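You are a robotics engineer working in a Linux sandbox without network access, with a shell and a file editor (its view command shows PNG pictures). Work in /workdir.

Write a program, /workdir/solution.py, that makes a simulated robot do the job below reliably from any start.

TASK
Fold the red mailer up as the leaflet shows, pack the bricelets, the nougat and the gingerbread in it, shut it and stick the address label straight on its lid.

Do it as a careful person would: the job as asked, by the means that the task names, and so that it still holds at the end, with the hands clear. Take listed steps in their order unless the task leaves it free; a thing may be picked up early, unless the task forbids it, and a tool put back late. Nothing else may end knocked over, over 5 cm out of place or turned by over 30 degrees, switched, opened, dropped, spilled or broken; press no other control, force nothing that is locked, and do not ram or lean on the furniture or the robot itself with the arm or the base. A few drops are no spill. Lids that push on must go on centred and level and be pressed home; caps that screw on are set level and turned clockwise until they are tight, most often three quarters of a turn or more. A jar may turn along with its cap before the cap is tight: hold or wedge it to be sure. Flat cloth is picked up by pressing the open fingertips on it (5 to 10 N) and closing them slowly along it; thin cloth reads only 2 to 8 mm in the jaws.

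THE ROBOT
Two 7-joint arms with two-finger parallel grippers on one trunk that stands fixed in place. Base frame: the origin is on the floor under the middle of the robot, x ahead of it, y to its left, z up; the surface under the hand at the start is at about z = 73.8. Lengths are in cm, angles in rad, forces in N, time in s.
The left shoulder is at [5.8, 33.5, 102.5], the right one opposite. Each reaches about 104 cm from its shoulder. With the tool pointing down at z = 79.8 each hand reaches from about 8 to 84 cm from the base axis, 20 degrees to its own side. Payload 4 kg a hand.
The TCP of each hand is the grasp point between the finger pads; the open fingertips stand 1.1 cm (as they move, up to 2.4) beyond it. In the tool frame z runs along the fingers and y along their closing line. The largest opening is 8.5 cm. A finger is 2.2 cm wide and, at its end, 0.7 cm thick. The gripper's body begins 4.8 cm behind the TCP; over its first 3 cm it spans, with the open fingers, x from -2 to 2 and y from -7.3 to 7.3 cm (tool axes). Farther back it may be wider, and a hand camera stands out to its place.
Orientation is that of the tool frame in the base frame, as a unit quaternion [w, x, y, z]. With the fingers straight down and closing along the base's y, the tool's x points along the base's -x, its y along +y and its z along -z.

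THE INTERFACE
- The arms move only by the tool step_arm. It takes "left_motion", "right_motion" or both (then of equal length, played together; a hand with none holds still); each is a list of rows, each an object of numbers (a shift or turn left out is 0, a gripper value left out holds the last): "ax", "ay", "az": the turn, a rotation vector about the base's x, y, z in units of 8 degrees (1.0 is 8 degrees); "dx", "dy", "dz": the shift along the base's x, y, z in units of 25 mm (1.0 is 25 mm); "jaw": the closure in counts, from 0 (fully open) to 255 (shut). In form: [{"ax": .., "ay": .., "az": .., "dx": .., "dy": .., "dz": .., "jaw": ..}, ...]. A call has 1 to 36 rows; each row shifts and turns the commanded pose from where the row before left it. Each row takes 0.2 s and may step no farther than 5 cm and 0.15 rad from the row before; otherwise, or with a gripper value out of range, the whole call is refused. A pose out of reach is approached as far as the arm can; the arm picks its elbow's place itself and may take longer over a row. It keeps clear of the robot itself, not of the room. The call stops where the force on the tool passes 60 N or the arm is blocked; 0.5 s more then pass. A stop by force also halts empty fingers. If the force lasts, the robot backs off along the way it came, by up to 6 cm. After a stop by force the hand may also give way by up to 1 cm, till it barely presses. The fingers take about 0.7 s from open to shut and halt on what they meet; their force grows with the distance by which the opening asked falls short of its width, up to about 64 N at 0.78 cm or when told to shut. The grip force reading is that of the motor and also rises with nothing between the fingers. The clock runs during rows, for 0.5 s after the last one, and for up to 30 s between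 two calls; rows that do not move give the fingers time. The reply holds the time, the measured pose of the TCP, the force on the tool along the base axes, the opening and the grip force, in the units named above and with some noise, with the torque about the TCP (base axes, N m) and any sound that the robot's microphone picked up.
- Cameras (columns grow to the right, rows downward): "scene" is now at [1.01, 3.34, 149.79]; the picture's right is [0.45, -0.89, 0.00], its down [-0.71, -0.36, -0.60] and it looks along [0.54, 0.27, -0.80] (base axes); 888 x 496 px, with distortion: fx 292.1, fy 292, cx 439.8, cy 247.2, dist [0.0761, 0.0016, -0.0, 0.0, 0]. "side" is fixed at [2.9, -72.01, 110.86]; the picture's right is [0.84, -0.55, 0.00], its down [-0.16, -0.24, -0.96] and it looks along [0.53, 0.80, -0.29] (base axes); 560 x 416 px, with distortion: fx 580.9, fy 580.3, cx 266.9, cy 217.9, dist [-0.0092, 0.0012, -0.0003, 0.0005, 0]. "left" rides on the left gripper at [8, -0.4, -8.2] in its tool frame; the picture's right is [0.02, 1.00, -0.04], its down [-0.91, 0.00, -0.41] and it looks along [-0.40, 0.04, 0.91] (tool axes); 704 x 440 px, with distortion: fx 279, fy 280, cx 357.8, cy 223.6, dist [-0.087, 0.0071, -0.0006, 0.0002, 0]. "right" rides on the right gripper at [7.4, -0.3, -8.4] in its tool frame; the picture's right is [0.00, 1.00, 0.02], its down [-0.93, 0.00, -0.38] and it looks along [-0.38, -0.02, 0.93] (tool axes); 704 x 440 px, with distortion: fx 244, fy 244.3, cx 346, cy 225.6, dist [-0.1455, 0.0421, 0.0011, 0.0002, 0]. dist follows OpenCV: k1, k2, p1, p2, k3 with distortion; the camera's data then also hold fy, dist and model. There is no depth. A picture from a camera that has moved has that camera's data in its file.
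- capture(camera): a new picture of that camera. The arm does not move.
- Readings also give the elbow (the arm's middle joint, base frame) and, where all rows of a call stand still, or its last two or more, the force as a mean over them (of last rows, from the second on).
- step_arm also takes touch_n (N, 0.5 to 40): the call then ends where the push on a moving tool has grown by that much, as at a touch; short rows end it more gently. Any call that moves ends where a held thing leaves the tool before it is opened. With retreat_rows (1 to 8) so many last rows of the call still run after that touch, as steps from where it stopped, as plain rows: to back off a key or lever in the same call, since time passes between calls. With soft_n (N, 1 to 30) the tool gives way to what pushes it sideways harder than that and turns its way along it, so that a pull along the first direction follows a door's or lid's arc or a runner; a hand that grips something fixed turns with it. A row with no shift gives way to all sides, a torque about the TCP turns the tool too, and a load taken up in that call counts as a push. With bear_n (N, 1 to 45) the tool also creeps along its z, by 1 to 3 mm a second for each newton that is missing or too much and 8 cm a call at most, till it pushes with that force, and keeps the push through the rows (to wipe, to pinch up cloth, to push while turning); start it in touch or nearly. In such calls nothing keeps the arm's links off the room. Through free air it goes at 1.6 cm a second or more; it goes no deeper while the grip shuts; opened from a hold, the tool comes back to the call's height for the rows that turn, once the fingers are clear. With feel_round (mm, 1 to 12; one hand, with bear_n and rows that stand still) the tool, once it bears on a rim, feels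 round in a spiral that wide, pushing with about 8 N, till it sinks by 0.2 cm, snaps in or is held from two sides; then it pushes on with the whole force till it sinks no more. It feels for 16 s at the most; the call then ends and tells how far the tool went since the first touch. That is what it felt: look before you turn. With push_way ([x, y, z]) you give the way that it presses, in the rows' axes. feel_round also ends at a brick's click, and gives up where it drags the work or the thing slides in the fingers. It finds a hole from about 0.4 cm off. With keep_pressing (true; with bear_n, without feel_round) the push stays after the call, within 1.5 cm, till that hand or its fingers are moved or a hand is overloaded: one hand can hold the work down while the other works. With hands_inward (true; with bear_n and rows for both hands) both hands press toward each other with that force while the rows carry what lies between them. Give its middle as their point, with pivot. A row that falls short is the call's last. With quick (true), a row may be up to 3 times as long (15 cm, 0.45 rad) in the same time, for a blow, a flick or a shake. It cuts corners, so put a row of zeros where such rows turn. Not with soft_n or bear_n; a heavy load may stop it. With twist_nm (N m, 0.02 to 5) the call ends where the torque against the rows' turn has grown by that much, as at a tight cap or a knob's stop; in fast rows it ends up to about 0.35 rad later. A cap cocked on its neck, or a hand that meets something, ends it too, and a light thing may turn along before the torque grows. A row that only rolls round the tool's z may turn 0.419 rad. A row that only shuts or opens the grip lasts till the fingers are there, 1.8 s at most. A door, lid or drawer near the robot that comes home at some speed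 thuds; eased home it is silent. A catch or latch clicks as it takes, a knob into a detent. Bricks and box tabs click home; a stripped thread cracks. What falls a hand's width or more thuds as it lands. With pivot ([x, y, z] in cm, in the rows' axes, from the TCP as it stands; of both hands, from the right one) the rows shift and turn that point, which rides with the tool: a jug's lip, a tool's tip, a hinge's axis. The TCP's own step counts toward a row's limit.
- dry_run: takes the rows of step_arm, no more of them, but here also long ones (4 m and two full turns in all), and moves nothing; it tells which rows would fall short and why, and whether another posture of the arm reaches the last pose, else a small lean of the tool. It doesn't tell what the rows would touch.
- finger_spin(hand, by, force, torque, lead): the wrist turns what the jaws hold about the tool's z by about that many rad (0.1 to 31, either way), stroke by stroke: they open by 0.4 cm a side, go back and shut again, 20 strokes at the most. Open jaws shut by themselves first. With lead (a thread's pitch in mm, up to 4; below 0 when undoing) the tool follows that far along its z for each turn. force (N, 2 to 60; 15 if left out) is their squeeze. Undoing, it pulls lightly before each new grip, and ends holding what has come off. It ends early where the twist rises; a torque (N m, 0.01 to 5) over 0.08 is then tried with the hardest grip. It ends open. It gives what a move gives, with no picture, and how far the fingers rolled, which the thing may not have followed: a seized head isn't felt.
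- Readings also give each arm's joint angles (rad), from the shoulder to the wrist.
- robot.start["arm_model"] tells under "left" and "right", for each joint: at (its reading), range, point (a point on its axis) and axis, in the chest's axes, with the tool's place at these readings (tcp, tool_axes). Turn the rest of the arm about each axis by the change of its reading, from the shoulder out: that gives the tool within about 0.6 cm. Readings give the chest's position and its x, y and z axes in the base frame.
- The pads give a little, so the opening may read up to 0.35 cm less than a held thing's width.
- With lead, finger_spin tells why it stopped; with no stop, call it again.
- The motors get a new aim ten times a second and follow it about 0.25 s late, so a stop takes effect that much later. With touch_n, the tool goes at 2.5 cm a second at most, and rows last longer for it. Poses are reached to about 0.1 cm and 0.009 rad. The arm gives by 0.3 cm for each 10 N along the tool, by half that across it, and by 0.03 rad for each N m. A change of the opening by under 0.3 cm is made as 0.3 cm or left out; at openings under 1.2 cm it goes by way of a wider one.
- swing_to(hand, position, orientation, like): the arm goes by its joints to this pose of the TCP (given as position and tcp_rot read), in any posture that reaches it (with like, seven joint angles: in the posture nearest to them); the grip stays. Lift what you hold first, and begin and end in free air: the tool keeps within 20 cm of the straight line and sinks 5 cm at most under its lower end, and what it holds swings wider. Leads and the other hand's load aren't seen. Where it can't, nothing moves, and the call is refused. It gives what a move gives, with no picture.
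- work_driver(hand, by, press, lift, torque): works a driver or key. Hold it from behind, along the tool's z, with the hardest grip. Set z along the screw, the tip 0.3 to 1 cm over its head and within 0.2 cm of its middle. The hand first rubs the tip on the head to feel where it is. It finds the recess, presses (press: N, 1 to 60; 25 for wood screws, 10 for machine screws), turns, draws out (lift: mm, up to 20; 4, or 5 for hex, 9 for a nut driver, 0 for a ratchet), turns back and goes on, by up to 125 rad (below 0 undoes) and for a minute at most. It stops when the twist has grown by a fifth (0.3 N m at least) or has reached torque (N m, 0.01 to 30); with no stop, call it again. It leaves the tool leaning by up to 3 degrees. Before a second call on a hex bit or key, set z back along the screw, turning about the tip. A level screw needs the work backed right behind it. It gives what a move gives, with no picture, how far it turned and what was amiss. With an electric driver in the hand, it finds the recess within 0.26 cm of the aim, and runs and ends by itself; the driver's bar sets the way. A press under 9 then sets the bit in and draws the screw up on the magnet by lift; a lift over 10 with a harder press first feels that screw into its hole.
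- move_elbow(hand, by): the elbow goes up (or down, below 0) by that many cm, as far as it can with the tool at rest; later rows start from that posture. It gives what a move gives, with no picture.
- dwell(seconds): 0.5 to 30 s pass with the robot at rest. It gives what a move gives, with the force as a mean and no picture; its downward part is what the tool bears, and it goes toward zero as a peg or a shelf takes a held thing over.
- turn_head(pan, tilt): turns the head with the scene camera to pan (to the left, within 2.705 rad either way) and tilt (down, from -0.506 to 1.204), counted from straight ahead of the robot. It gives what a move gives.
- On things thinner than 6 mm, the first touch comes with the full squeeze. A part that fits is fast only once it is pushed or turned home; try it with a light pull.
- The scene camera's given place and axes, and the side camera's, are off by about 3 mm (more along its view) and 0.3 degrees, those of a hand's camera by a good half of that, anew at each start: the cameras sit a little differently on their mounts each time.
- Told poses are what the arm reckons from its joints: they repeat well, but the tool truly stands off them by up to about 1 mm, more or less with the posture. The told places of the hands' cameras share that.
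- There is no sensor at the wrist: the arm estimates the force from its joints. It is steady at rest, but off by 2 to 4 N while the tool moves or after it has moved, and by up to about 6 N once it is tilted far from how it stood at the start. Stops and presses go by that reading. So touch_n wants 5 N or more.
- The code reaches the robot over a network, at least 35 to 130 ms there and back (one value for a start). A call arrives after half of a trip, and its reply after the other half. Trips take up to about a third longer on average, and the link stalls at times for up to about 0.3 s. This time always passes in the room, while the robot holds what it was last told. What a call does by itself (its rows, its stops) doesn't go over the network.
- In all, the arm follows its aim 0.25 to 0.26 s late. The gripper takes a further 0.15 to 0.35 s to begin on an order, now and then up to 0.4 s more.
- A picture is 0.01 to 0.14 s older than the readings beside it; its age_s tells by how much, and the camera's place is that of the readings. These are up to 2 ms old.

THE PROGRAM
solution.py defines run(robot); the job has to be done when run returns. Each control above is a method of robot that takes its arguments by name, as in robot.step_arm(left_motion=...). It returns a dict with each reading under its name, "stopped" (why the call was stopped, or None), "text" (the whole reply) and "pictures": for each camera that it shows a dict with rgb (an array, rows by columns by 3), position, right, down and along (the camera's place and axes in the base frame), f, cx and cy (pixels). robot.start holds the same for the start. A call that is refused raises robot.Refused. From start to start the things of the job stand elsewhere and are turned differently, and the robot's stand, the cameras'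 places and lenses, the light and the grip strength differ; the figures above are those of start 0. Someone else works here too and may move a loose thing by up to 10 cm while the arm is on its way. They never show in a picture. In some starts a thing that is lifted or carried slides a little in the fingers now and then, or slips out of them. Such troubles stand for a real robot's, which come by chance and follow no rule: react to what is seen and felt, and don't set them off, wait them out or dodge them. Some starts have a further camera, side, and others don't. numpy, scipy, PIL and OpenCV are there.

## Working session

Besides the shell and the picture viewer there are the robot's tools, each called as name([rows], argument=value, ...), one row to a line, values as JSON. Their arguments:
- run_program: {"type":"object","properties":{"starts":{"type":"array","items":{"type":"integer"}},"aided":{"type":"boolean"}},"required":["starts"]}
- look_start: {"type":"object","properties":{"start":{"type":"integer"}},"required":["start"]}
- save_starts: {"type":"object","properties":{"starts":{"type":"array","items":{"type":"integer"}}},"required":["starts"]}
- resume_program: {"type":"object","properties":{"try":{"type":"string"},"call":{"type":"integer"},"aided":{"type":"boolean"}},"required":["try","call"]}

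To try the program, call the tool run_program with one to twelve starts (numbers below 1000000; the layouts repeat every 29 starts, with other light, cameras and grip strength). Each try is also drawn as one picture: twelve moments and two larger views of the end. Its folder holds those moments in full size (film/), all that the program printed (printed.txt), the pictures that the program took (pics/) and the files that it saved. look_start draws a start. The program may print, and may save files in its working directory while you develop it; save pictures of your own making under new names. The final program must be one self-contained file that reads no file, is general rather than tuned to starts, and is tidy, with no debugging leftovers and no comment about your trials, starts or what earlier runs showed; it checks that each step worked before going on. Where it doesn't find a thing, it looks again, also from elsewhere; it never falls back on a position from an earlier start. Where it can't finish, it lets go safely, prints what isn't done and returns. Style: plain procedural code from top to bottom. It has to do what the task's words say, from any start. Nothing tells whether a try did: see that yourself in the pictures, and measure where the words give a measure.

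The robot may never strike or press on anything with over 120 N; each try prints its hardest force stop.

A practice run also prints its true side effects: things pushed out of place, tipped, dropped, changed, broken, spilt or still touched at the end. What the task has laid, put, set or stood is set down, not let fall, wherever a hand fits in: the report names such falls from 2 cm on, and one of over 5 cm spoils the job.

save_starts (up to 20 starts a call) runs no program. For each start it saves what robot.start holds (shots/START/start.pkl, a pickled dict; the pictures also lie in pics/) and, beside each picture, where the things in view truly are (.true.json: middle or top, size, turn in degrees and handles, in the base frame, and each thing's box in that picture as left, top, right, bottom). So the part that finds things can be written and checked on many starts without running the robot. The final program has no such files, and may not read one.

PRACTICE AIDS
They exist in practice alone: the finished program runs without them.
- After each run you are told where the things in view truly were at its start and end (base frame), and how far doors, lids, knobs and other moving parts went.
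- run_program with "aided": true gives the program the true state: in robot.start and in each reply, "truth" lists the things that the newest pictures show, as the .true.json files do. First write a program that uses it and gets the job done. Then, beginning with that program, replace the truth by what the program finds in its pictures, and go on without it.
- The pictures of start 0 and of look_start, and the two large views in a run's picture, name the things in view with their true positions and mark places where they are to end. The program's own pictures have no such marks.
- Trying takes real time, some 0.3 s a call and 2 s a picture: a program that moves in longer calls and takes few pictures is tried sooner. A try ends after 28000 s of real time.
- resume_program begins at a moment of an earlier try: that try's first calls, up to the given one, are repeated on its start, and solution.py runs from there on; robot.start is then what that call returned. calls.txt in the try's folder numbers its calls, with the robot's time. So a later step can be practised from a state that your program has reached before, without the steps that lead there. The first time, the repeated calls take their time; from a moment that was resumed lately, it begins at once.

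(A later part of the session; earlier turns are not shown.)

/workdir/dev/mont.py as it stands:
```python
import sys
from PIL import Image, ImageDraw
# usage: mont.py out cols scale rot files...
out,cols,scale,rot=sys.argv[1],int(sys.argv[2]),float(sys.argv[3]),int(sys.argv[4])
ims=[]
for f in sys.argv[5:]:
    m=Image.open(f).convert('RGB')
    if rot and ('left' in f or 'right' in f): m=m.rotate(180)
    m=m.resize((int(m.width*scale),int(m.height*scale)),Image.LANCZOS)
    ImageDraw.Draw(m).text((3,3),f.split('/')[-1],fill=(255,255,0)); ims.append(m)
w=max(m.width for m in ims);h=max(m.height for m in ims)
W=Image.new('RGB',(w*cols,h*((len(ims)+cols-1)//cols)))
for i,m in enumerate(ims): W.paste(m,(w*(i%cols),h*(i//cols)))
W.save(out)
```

resume_program(try="033_start5", call=231, aided=true)

```text
start 5: the program ran to its end; ended at 472 s after 47 calls; force stops 0; side effects: none; picture: runs/035_start5/film.png
truly, at the start (base frame, cm): red mailer middle [45.9, 5.7, 73.5], turned -64.0 degrees; bricelets middle [44.4, -33.2, 74.3], turned 59.0 degrees; red mailer inside top [46.3, 5.9, 73.6], turned -64.0 degrees; nougat middle [54.7, -27.4, 74.2], turned -74.0 degrees; gingerbread middle [63.7, -30.4, 74.2], turned -114.0 degrees; address label middle [51.4, 39.2, 81.0], turned -88.0 degrees; red mailer right inner wall middle [55.1, -12.7, 73.5], turned to 0.0 degrees (shut 90.0, open 0.0); red mailer left back ear middle [49.0, 20.4, 73.5], turned to 0.0 degrees (shut 90.0, open 0.0); red mailer right wall top middle [53.4, -9.3, 73.5], turned to 0.0 degrees (shut 90.0, open 0.0); red mailer left lid wing middle [57.8, 24.2, 73.5], turned to 0.0 degrees (shut 90.0, open 0.0); red mailer left outer wall middle [40.1, 17.3, 73.5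], turned to -0.0 degrees (shut 90.0, open 0.0); red mailer back wall middle [54.4, 10.0, 73.5], turned to -0.0 degrees (shut 90.0, open 0.0); red mailer left wall top middle [38.4, 20.8, 73.5], turned to 0.0 degrees (shut 90.0, open 0.0); red mailer lid middle [62.7, 14.1, 73.5], turned to 0.0 degrees (shut 90.0, open 0.0); label feeder middle [55.1, 39.4, 77.2], turned -88.0 degrees; red mailer left inner wall middle [36.8, 24.1, 73.5], turned to 0.0 degrees (shut 90.0, open 0.0)
truly, at the end (base frame, cm): address label middle [52.9, 2.4, 80.7], turned -94.0 degrees; red mailer left wall top middle [53.3, 13.4, 80.8], turned to 81.8 degrees (shut 90.0, open 0.0); red mailer left front ear middle [49.7, 13.5, 77.3], turned to 89.9 degrees (shut 90.0, open 0.0); red mailer left lid wing middle [53.3, 12.4, 77.8], turned to 97.0 degrees (shut 90.0, open 0.0); red mailer left outer wall middle [53.3, 13.6, 77.2], turned to 89.7 degrees (shut 90.0, open 0.0); red mailer left inner wall middle [53.3, 13.1, 77.3], turned to 97.6 degrees (shut 90.0, open 0.0); red mailer lid middle [52.9, 4.3, 80.5], turned to 91.4 degrees (shut 90.0, open 0.0); red mailer front wall middle [46.6, 4.6, 77.1], turned to 83.4 degrees (shut 90.0, open 0.0); red mailer tuck flap middle [47.2, 4.6, 77.0], turned to 88.1 degrees (shut 90.0, open 0.0); red mailer right wall top middle [52.5, -4.8, 80.8], turned to 80.6 degrees (shut 90.0, open 0.0); red mailer back wall middle [58.7, 4.0, 77.2], turned to 90.6 degrees (shut 90.0, open 0.0); red mailer right lid wing middle [52.6, -3.9, 77.8], turned to 95.7 degrees (shut 90.0, open 0.0); red mailer right inner wall middle [52.5, -4.5, 77.3], turned to 98.8 degrees (shut 90.0, open 0.0); red mailer right outer wall middle [52.4, -5.1, 77.2],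 turned to 89.7 degrees (shut 90.0, open 0.0); label feeder middle [55.1, 39.4, 77.2], turned -88.0 degrees; mailer leaflet middle [91.6, 8.0, 86.7], turned -86.0 degrees
truly, parts that move: red mailer right inner wall turns from 90 (shut) to 0 (open) degrees: 0 at the start, 0 to 98.8 on the way, 98.8 at the end; red mailer left back ear turns from 90 (shut) to 0 (open) degrees: 0 at the start, 0 to 0 on the way, 0 at the end; red mailer right wall top turns from 90 (shut) to 0 (open) degrees: 0 at the start, 0 to 80.6 on the way, 80.6 at the end; red mailer left lid wing turns from 90 (shut) to 0 (open) degrees: 0 at the start, 0 to 97 on the way, 97 at the end; red mailer left outer wall turns from 90 (shut) to 0 (open) degrees: -0 at the start, -0 to 89.7 on the way, 89.7 at the end; red mailer back wall turns from 90 (shut) to 0 (open) degrees: -0 at the start, -0 to 91.1 on the way, 90.6 at the end; red mailer left wall top turns from 90 (shut) to 0 (open) degrees: 0 at the start, 0 to 81.8 on the way, 81.8 at the end; red mailer lid turns from 90 (shut) to 0 (open) degrees: 0 at the start, 0 to 91.5 on the way, 91.4 at the end
```

```bash
cd /workdir; cut -c1-260 $(dev/L)/log.txt | sed 's/[lr][bf]e=90 //g;s/[lr]iw=9. //g;s/[lr]ow=90 //g;s/[lr]wt=8.//g'; P=$(dev/L)/pics; L=($(ls $P/*left.png)); R=($(ls $P/*right.png)); python3 dev/mont.py v/m.png 3 0.85 0 ${R[1]} ${R[2]} ${L[3]} ${L[5]} ${L[7]} ${R[3]}
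```

```text
[-1.239, 1.189, -0.208, 1.667, -0.913, 1.597, -1.92] [18.22, 69.99, 118.32]
# 6 pinched [-2.78 -3.93  0.03] 0.05 [ 4.   2.9 -0.6] R [51.87 11.81 10.45] [ 0.7  0.3 -2.3] label [0. 0. 0.] -88.0 2 [-0.1  0.2] box [53.1, 4.1, 73.5] -91.0
# 7 up [-1.27 -1.85  9.08] 0.05 [ 3.6  3.6 -0.6] R [51.87 11.81 10.45] [ 0.4  0.2 -2.2] label [1.46 1.75 8.  ] -91.0 21 [ 5.9 10.1] box [53.1, 4.1, 73.5] -91.0
# 9 above [ 0.91 -2.92 16.37] 0.05 [4.3 4.3 0.7] R [13.93  2.01 20.01] [ 1.1  1.2 -1.3] label [ 3.39  0.76 14.75] -95.0 27 [12.15 17.35] box [53.1, 4.1, 73.5] -91.0
# 12 touch [ 0.86 -2.92 12.35] 0.05 [3.1 4.  1.7] R [13.93  2.01 20.01] [ 1.1  1.2 -1.2] label [ 3.19  0.66 10.25] -95.0 31 [ 7.35 13.25] box [53.1, 4.1, 73.5] -91.0
# 14 lower [ 0.09 -3.44 10.58] 0.05 [ 2.8  3.4 -0.2] R [13.93  2.02 20.01] [ 1.   1.  -1.3] label [2.79 0.45 9.45] -92.0 21 [ 7.35 11.45] box [53.1, 4.1, 73.5] -91.0
# 17 flat [-0.55 -3.71  9.01] 0.05 [ 3.6  1.4 -0.2] R [13.92  2.01 20.  ] [ 0.8  1.2 -1.3] label [2.4  0.14 8.75] -93.0 12 [ 7.25 10.35] box [53.1, 4.1, 73.5] -91.0
# 19 pressed [-0.58 -3.74  9.03] 0.05 [ 3.1  2.8 -0.5] R [3.39 0.46 7.66] [-1.5 -0.4  2.7] label [2.4  0.14 8.75] -93.0 14 [ 7.25 10.25] box [53.1, 4.1, 73.5] -91.0
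# 20 pressed [-0.63 -3.71  8.95] 0.05 [ 3.8  3.1 -2.8] R [3.31 0.51 7.61] [-2.7 -2.6  8.4] label [2.3  0.14 8.65] -93.0 12 [ 7.05 10.15] box [53.1, 4.1, 73.5] -91.0
# 23 opened [-0.58 -3.69  9.61] 1.49 [ 2.5  3.4 -0.1] R [3.16 0.42 7.29] [-0.7  0.1  4.5] label [ 1.9  -0.27  8.65] -94.0 2 [ 7.05 10.35] box [52.9, 4.3, 73.5] -93.0
# 25 drawn [-1.28 -4.13  9.56] 1.49 [3.4 1.6 1.4] R [3.17 0.43 7.29] [-0.8 -0.1  4.7] label [ 1.8  -0.27  8.35] -94.0 2 [7.05 9.65] box [52.9, 4.3, 73.5] -93.0
# 26 drawn [-2.02 -4.51  9.61] 1.49 [3.4 2.4 1.1] R [3.19 0.43 7.29] [-0.8  0.   4.5] label [ 1.8  -0.27  8.25] -94.0 2 [7.05 9.45] box [52.9, 4.3, 73.5] -93.0
# 28 drawn [-2.68 -4.89  9.59] 1.49 [3.6 2.2 0.5] R [3.19 0.43 7.29] [-0.8  0.   4.6] label [ 1.7  -0.27  7.25] -94.0 2 [7.05 7.45] box [52.9, 4.3, 73.5] -93.0
# 29 drawn [-3.39 -5.25  9.6 ] 1.49 [4.1 1.9 1.7] R [3.2  0.43 7.29] [-0.7 -0.2  4.8] label [ 1.7  -0.27  7.25] -94.0 2 [7.05 7.45] box [52.9, 4.3, 73.5] -93.0
# 30 drawn [-4.16 -5.62  9.64] 1.49 [2.9 1.6 0.3] R [3.2  0.43 7.29] [-0.7 -0.2  4.6] label [ 1.7  -0.27  7.25] -94.0 2 [7.05 7.45] box [52.9, 4.3, 73.5] -93.0
# 34 left [-12.15  -7.6   14.62] 1.49 [4.3 2.5 0.7] R [ 3.38  0.45 13.12] [ 0.2 -0.8 -1.3] label [ 1.7  -0.17  7.25] -94.0 2 [7.05 7.45] box [52.9, 4.3, 73.5] -93.0
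# 36 dab [-12.16  -7.61  14.62] 1.49 [4.2 2.4 0.9] R [ 0.91 -0.04  7.31] [-1.2 -0.1  4.3] label [ 1.7  -0.17  7.25] -94.0 2 [7.05 7.45] box [52.9, 4.3, 73.5] -93.0
#36 dab R[ 0.9 -0.   7.3] g5.57 F[ 0 -1  4] | box [-0.2 -0.2  0. ] -2 0 bw=91 fw=83  lid=91  tf=88
# 39 dab [-12.13  -7.61  14.62] 1.49 [4.5 2.9 1. ] R [-1.9   0.01  7.32] [-1.  -1.   4.1] label [ 1.7  -0.17  7.25] -94.0 2 [7.05 7.45] box [52.9, 4.3, 73.5] -93.0
#39 dab R[-1.9  0.   7.3] g5.57 F[ 1 -1  4] | box [-0.2 -0.2  0. ] -2 0 bw=91 fw=83  lid=91  tf=88
# 42 dab [-12.12  -7.61  14.62] 1.49 [4.3 3.1 0.9] R [5.95 0.06 7.29] [-0.7 -1.8  4.3] label [ 1.7  -0.17  7.25] -94.0 2 [7.05 7.45] box [52.9, 4.3, 73.5] -93.0
#42 dab R[5.9 0.1 7.3] g5.57 F[ 2 -1  4] | box [-0.2 -0.2  0. ] -2 0 bw=91 fw=83  lid=92  tf=88
# 47 end [-12.13  -7.6   14.62] 1.49 [4.3 3.1 0.7] R [-0.08 -0.03 22.17] [-0.2 -0.9 -0.6] label [ 1.7  -0.17  7.25] -94.0 2 [7.05 7.45] box [52.9, 4.3, 73.5] -93.0
#47 end L[-12.1  -7.6  14.6] g1.49 F[-3  4  1] R[-0.1 -0.  22.2] g5.11 F[ 1  0 -1] | box [-0.2 -0.2  0. ] -2 0 bw=91 fw=83 llw=97  lid=91 rlw=96  tf=88
{'name': 'address label', 'centre': [52.9, 2.4, 80.7], 'size': [10.0, 9.1, 0.0], 'yaw': -94.0, 'tilt': 2, 'foot_top_z': [80.5, 80.9], 't': 471.8}
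```

View /workdir/v/m.png

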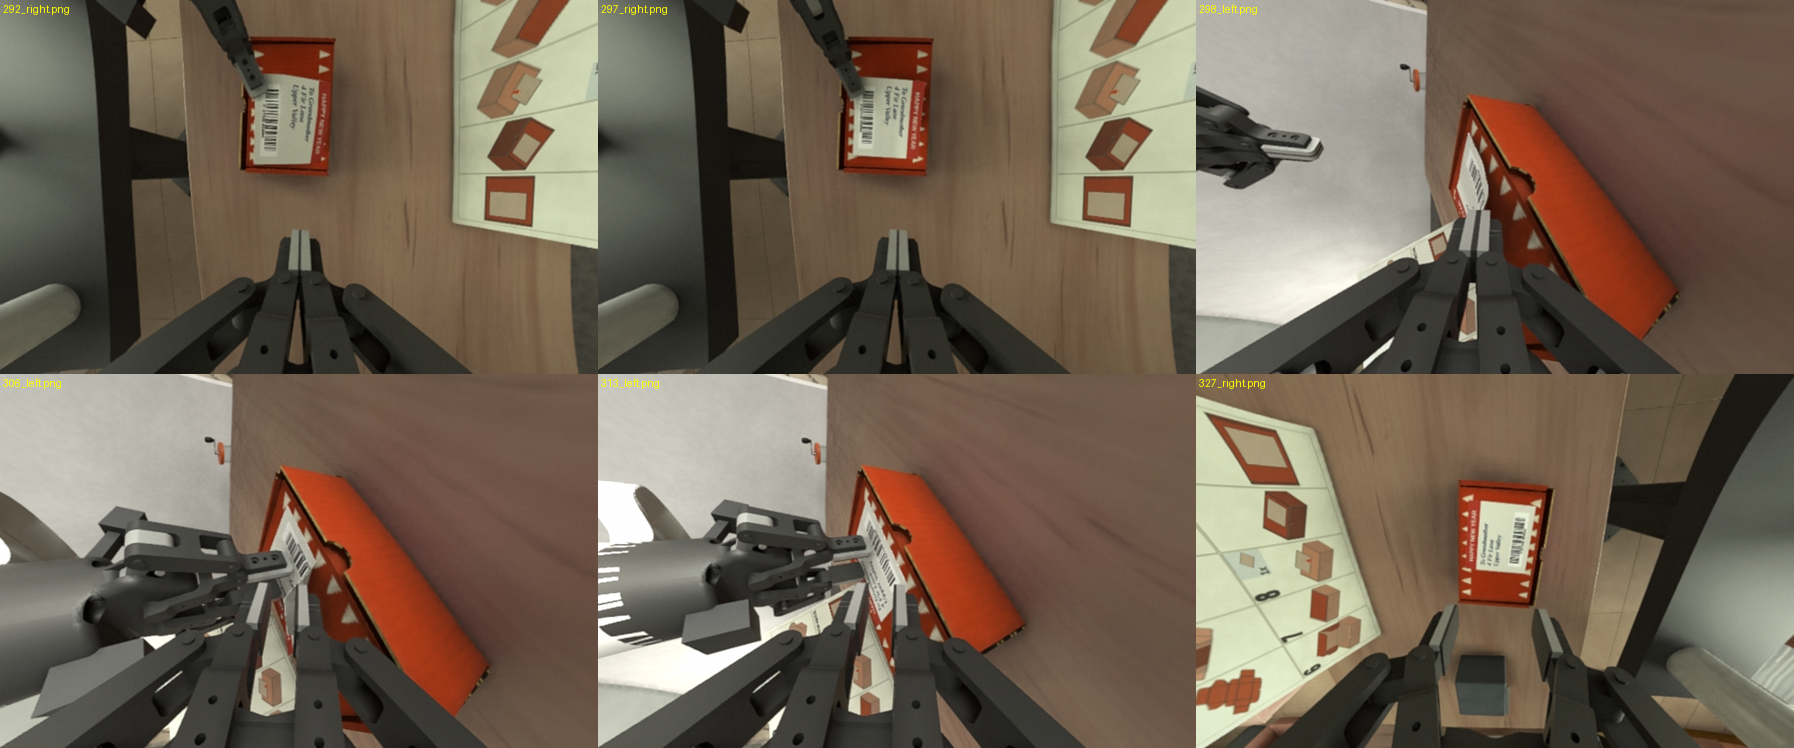

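```bash
cd /workdir && ls && cat dev/lib2.py
```

```text
dev
pics
runs
shots
solution.py
start0
v
import numpy as np, cv2, json, builtins
from scipy.spatial.transform import Rotation as Rot
np.set_printoptions(precision=2,suppress=True,linewidth=200)
def print(*a):
    with open('log.txt','a') as f: builtins.print(*a,file=f)
S={}
UP=np.array([0,0,1.])
HANDS=('left','right')
HAND={-1:'left',1:'right'}
OPEN=8.5
def q2R(q): return Rot.from_quat([q[1],q[2],q[3],q[0]]).as_matrix()
def unit(v):
    v=np.array(v,float); return v/np.linalg.norm(v)
def frame(z,x):
    z=unit(z); x=np.array(x,float); x=unit(x-z*(x@z)); return np.stack([x,np.cross(z,x),z],1)
def turn(axis,deg): return Rot.from_rotvec(unit(axis)*np.radians(deg)).as_matrix()
def sind(a): return np.sin(np.radians(a))
def cosd(a): return np.cos(np.radians(a))
def vec(*a): return np.array(a,float)
def span(a,b,step): return np.linspace(a,b,int(np.ceil(abs(b-a)/step))+1)
def init(robot):
    S['robot']=robot; S['r']=dict(robot.start); S['T']={}; S['n']=-1
    note(S['r'])
    if 'left_position' not in S['r']: note(robot.dwell(seconds=0.5))
    S['cmd']={h:(*pose(h),gap(h) if gap(h)>0.4 else 0) for h in HANDS}
def note(r):
    S['r'].update(r); S['n']+=1
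    for t in r.get('truth',[]): S['T'][t['name'].replace('red mailer ','')]=dict(t,t=S['r'].get('t'))
    for l in r['text'].split('\n'):
        if l!='taken' and not l.startswith(('t:','left_','right_','chest','head pan','stopped in row')) and 'joints allow' not in l: print('   TEXT',l[:300])
    return r
def pose(h):
    r=S['r']; return np.array(r[h+'_position'],float), q2R(r[h+'_tcp_rot'])
def gap(h): return S['r'][h+'_finger_gap']
def force(h): return np.array(S['r'][h+'_contact_force'],float)
def tiplen(g): return 1.1+np.sqrt(5.75**2-(3.7-(8.54-g)/2)**2)-4.4
def counts(g): return float(np.clip(255*(1-g/OPEN),0,255))
def rowof(a,b):
    d=(b[0]-a[0])/2.5; w=np.degrees(Rot.from_matrix(b[1]@a[1].T).as_rotvec())/8
    return dict(zip(('dx','dy','dz','ax','ay','az','jaw'),map(float,(*d,*w,counts(b[2])))))
def untilt(R):
    """the tool's lean from straight down as a rotation vector, and the bearing of its camera once that lean is taken out"""
    c=np.cross(-UP,R[:,2]); n=np.linalg.norm(c); lean=c/max(n,1e-9)*np.arctan2(n,-R[2,2])
    x=Rot.from_rotvec(-lean).apply(R[:,0]); return lean,np.degrees(np.arctan2(x[1],x[0]))
def between(h,a,b,f):
    (la,ya),(lb,yb)=untilt(a[1]),untilt(b[1]); s=1 if h=='left' else -1
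    ya,yb=[s*((s*y-135)%360+135) for y in (ya,yb)]; y=ya+(yb-ya)*f
    R=Rot.from_rotvec(la+(lb-la)*f).as_matrix()@frame(-UP,(cosd(y),sind(y),0))
    return (a[0]+(b[0]-a[0])*f,R,a[2]+(b[2]-a[2])*f)
def angle(Ra,Rb): return np.linalg.norm(Rot.from_matrix(Rb@Ra.T).as_rotvec())
def move(paths,step=4.0,astep=0.13,**kw):
    way={h:[S['cmd'][h]] for h in paths}
    for i in range(len(next(iter(paths.values())))):
        n=1
        for h in paths:
            a,b=way[h][-1],paths[h][i]
            rate=max(angle(between(h,a,b,f)[1],between(h,a,b,f+0.1)[1]) for f in (0,0.45,0.9))*10
            n=max(n,int(np.ceil(np.linalg.norm(b[0]-a[0])/step)),int(np.ceil(rate/astep)))
        for h in paths:
            a=way[h][-1]; way[h]+=[between(h,a,paths[h][i],k/n) for k in range(1,n+1)]
    N=len(next(iter(way.values()))); k=1
    while k<N:
        n=min(36,N-k); rows={}
        for h in way:
            w=[S['cmd'][h]]+way[h][k:k+n]; rows[h+'_motion']=[rowof(a,b) for a,b in zip(w,w[1:])]
        r=note(S['robot'].step_arm(**rows,**kw))
        if 'out of reach' in r['text']: raise RuntimeError('reach')
        if r['stopped']:
            print('   stopped:',r['stopped'][:110])
            for h in way: S['cmd'][h]=(*pose(h),way[h][min(N-1,k+int(r['stopped'].split()[3])-1)][2])
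            if 'left the tool' in r['stopped']:
                k+=int(r['stopped'].split()[3])-1
                return move({h:way[h][k:] for h in way},step,astep,**kw)
            return r
        k+=n
        for h in way: S['cmd'][h]=(*pose(h),way[h][k-1][2]) if ('bear_n' in kw or 'soft_n' in kw) else way[h][k-1]
    return r
def go(h,*way,**kw): return move({h:list(way)},**kw)
def here(h,d=(0,0,0),g=None):
    p,R,g0=S['cmd'][h]; return (p+S['B']@vec(*d),R,g0 if g is None else g)
def cap(c): return note(S['robot'].capture(camera=c))['pictures'][c]
def dwell(s=0.5): return note(S['robot'].dwell(seconds=s))
def setbox():
    if type(S['robot']).__name__=='Fake' and 'o' in S: return
    T=S['T']; t=T['red mailer']; a=t['yaw']
    S['o']=np.array([*t['centre'][:2],S['z'] if 'z' in S else t['foot_top_z'][0]]); S['B']=turn(UP,a); S['z']=S['o'][2]
def at(p,R,g=0,pad=0):
    """box-frame fingertip point and tool frame -> waypoint; pad=+-1: the point is that finger's inner tip edge"""
    p=vec(*p)-R[:,2]*tiplen(g)-pad*R[:,1]*g/2
    return (S['o']+S['B']@p,S['B']@R,g)
def tip(h):
    p,R=pose(h); return S['B'].T@(p+R[:,2]*tiplen(gap(h))-S['o'])
def short(n): return ''.join(w[0] for w in n.split()) if ' ' in n else n
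def st(tag='',hs=HANDS):
    T=S['T']; m=T['red mailer']; now=S['r']['t']
    if isinstance(hs,str): hs=[hs]
    yaw=(m['yaw']-np.degrees(np.arctan2(S['B'][1,0],S['B'][0,0]))+180)%360-180
    print(f"#{S['n']} {tag}",*[f"{h[0].upper()}{np.round(tip(h),1)} g{gap(h):.2f} F{np.round(S['B'].T@force(h)).astype(int)}" for h in hs],'| box',np.round(S['B'].T@(np.array(m['centre'])-S['o']),1),f'{yaw:.0f}',m['tilt'],' '.join(f"{short(n)}={t['now']:.0f}" for n,t in sorted(T.items()) if 'now' in t and abs(t['now'])>1.5 and t['t']==now))
EDGE={0:(26.3,4),1:(36,3.5),2:(35.5,6),3:(28.5,3.8),4:(25,-5.3),5:(32.5,4.3),6:(44.3,-4.5),7:(37.5,3.5),8:(27.5,3.7),9:(42,-6),10:(45,3.7),11:(27.5,4.2)}
BRIC={0:(34.7,-22.1),1:(46.6,-37.8),2:(42.6,-31.4),3:(36.8,-24.5),4:(30.1,-39.3),5:(44.4,-33.2),6:(49.7,-32.3),7:(50.4,-33.8),8:(38.1,-42.1),9:(48.3,-39.5),10:(54.4,-37.7),11:(37.3,-37.5)}
def layout(): return min(BRIC,key=lambda k:np.linalg.norm(vec(*BRIC[k])-S['T']['bricelets']['centre'][:2]))
```

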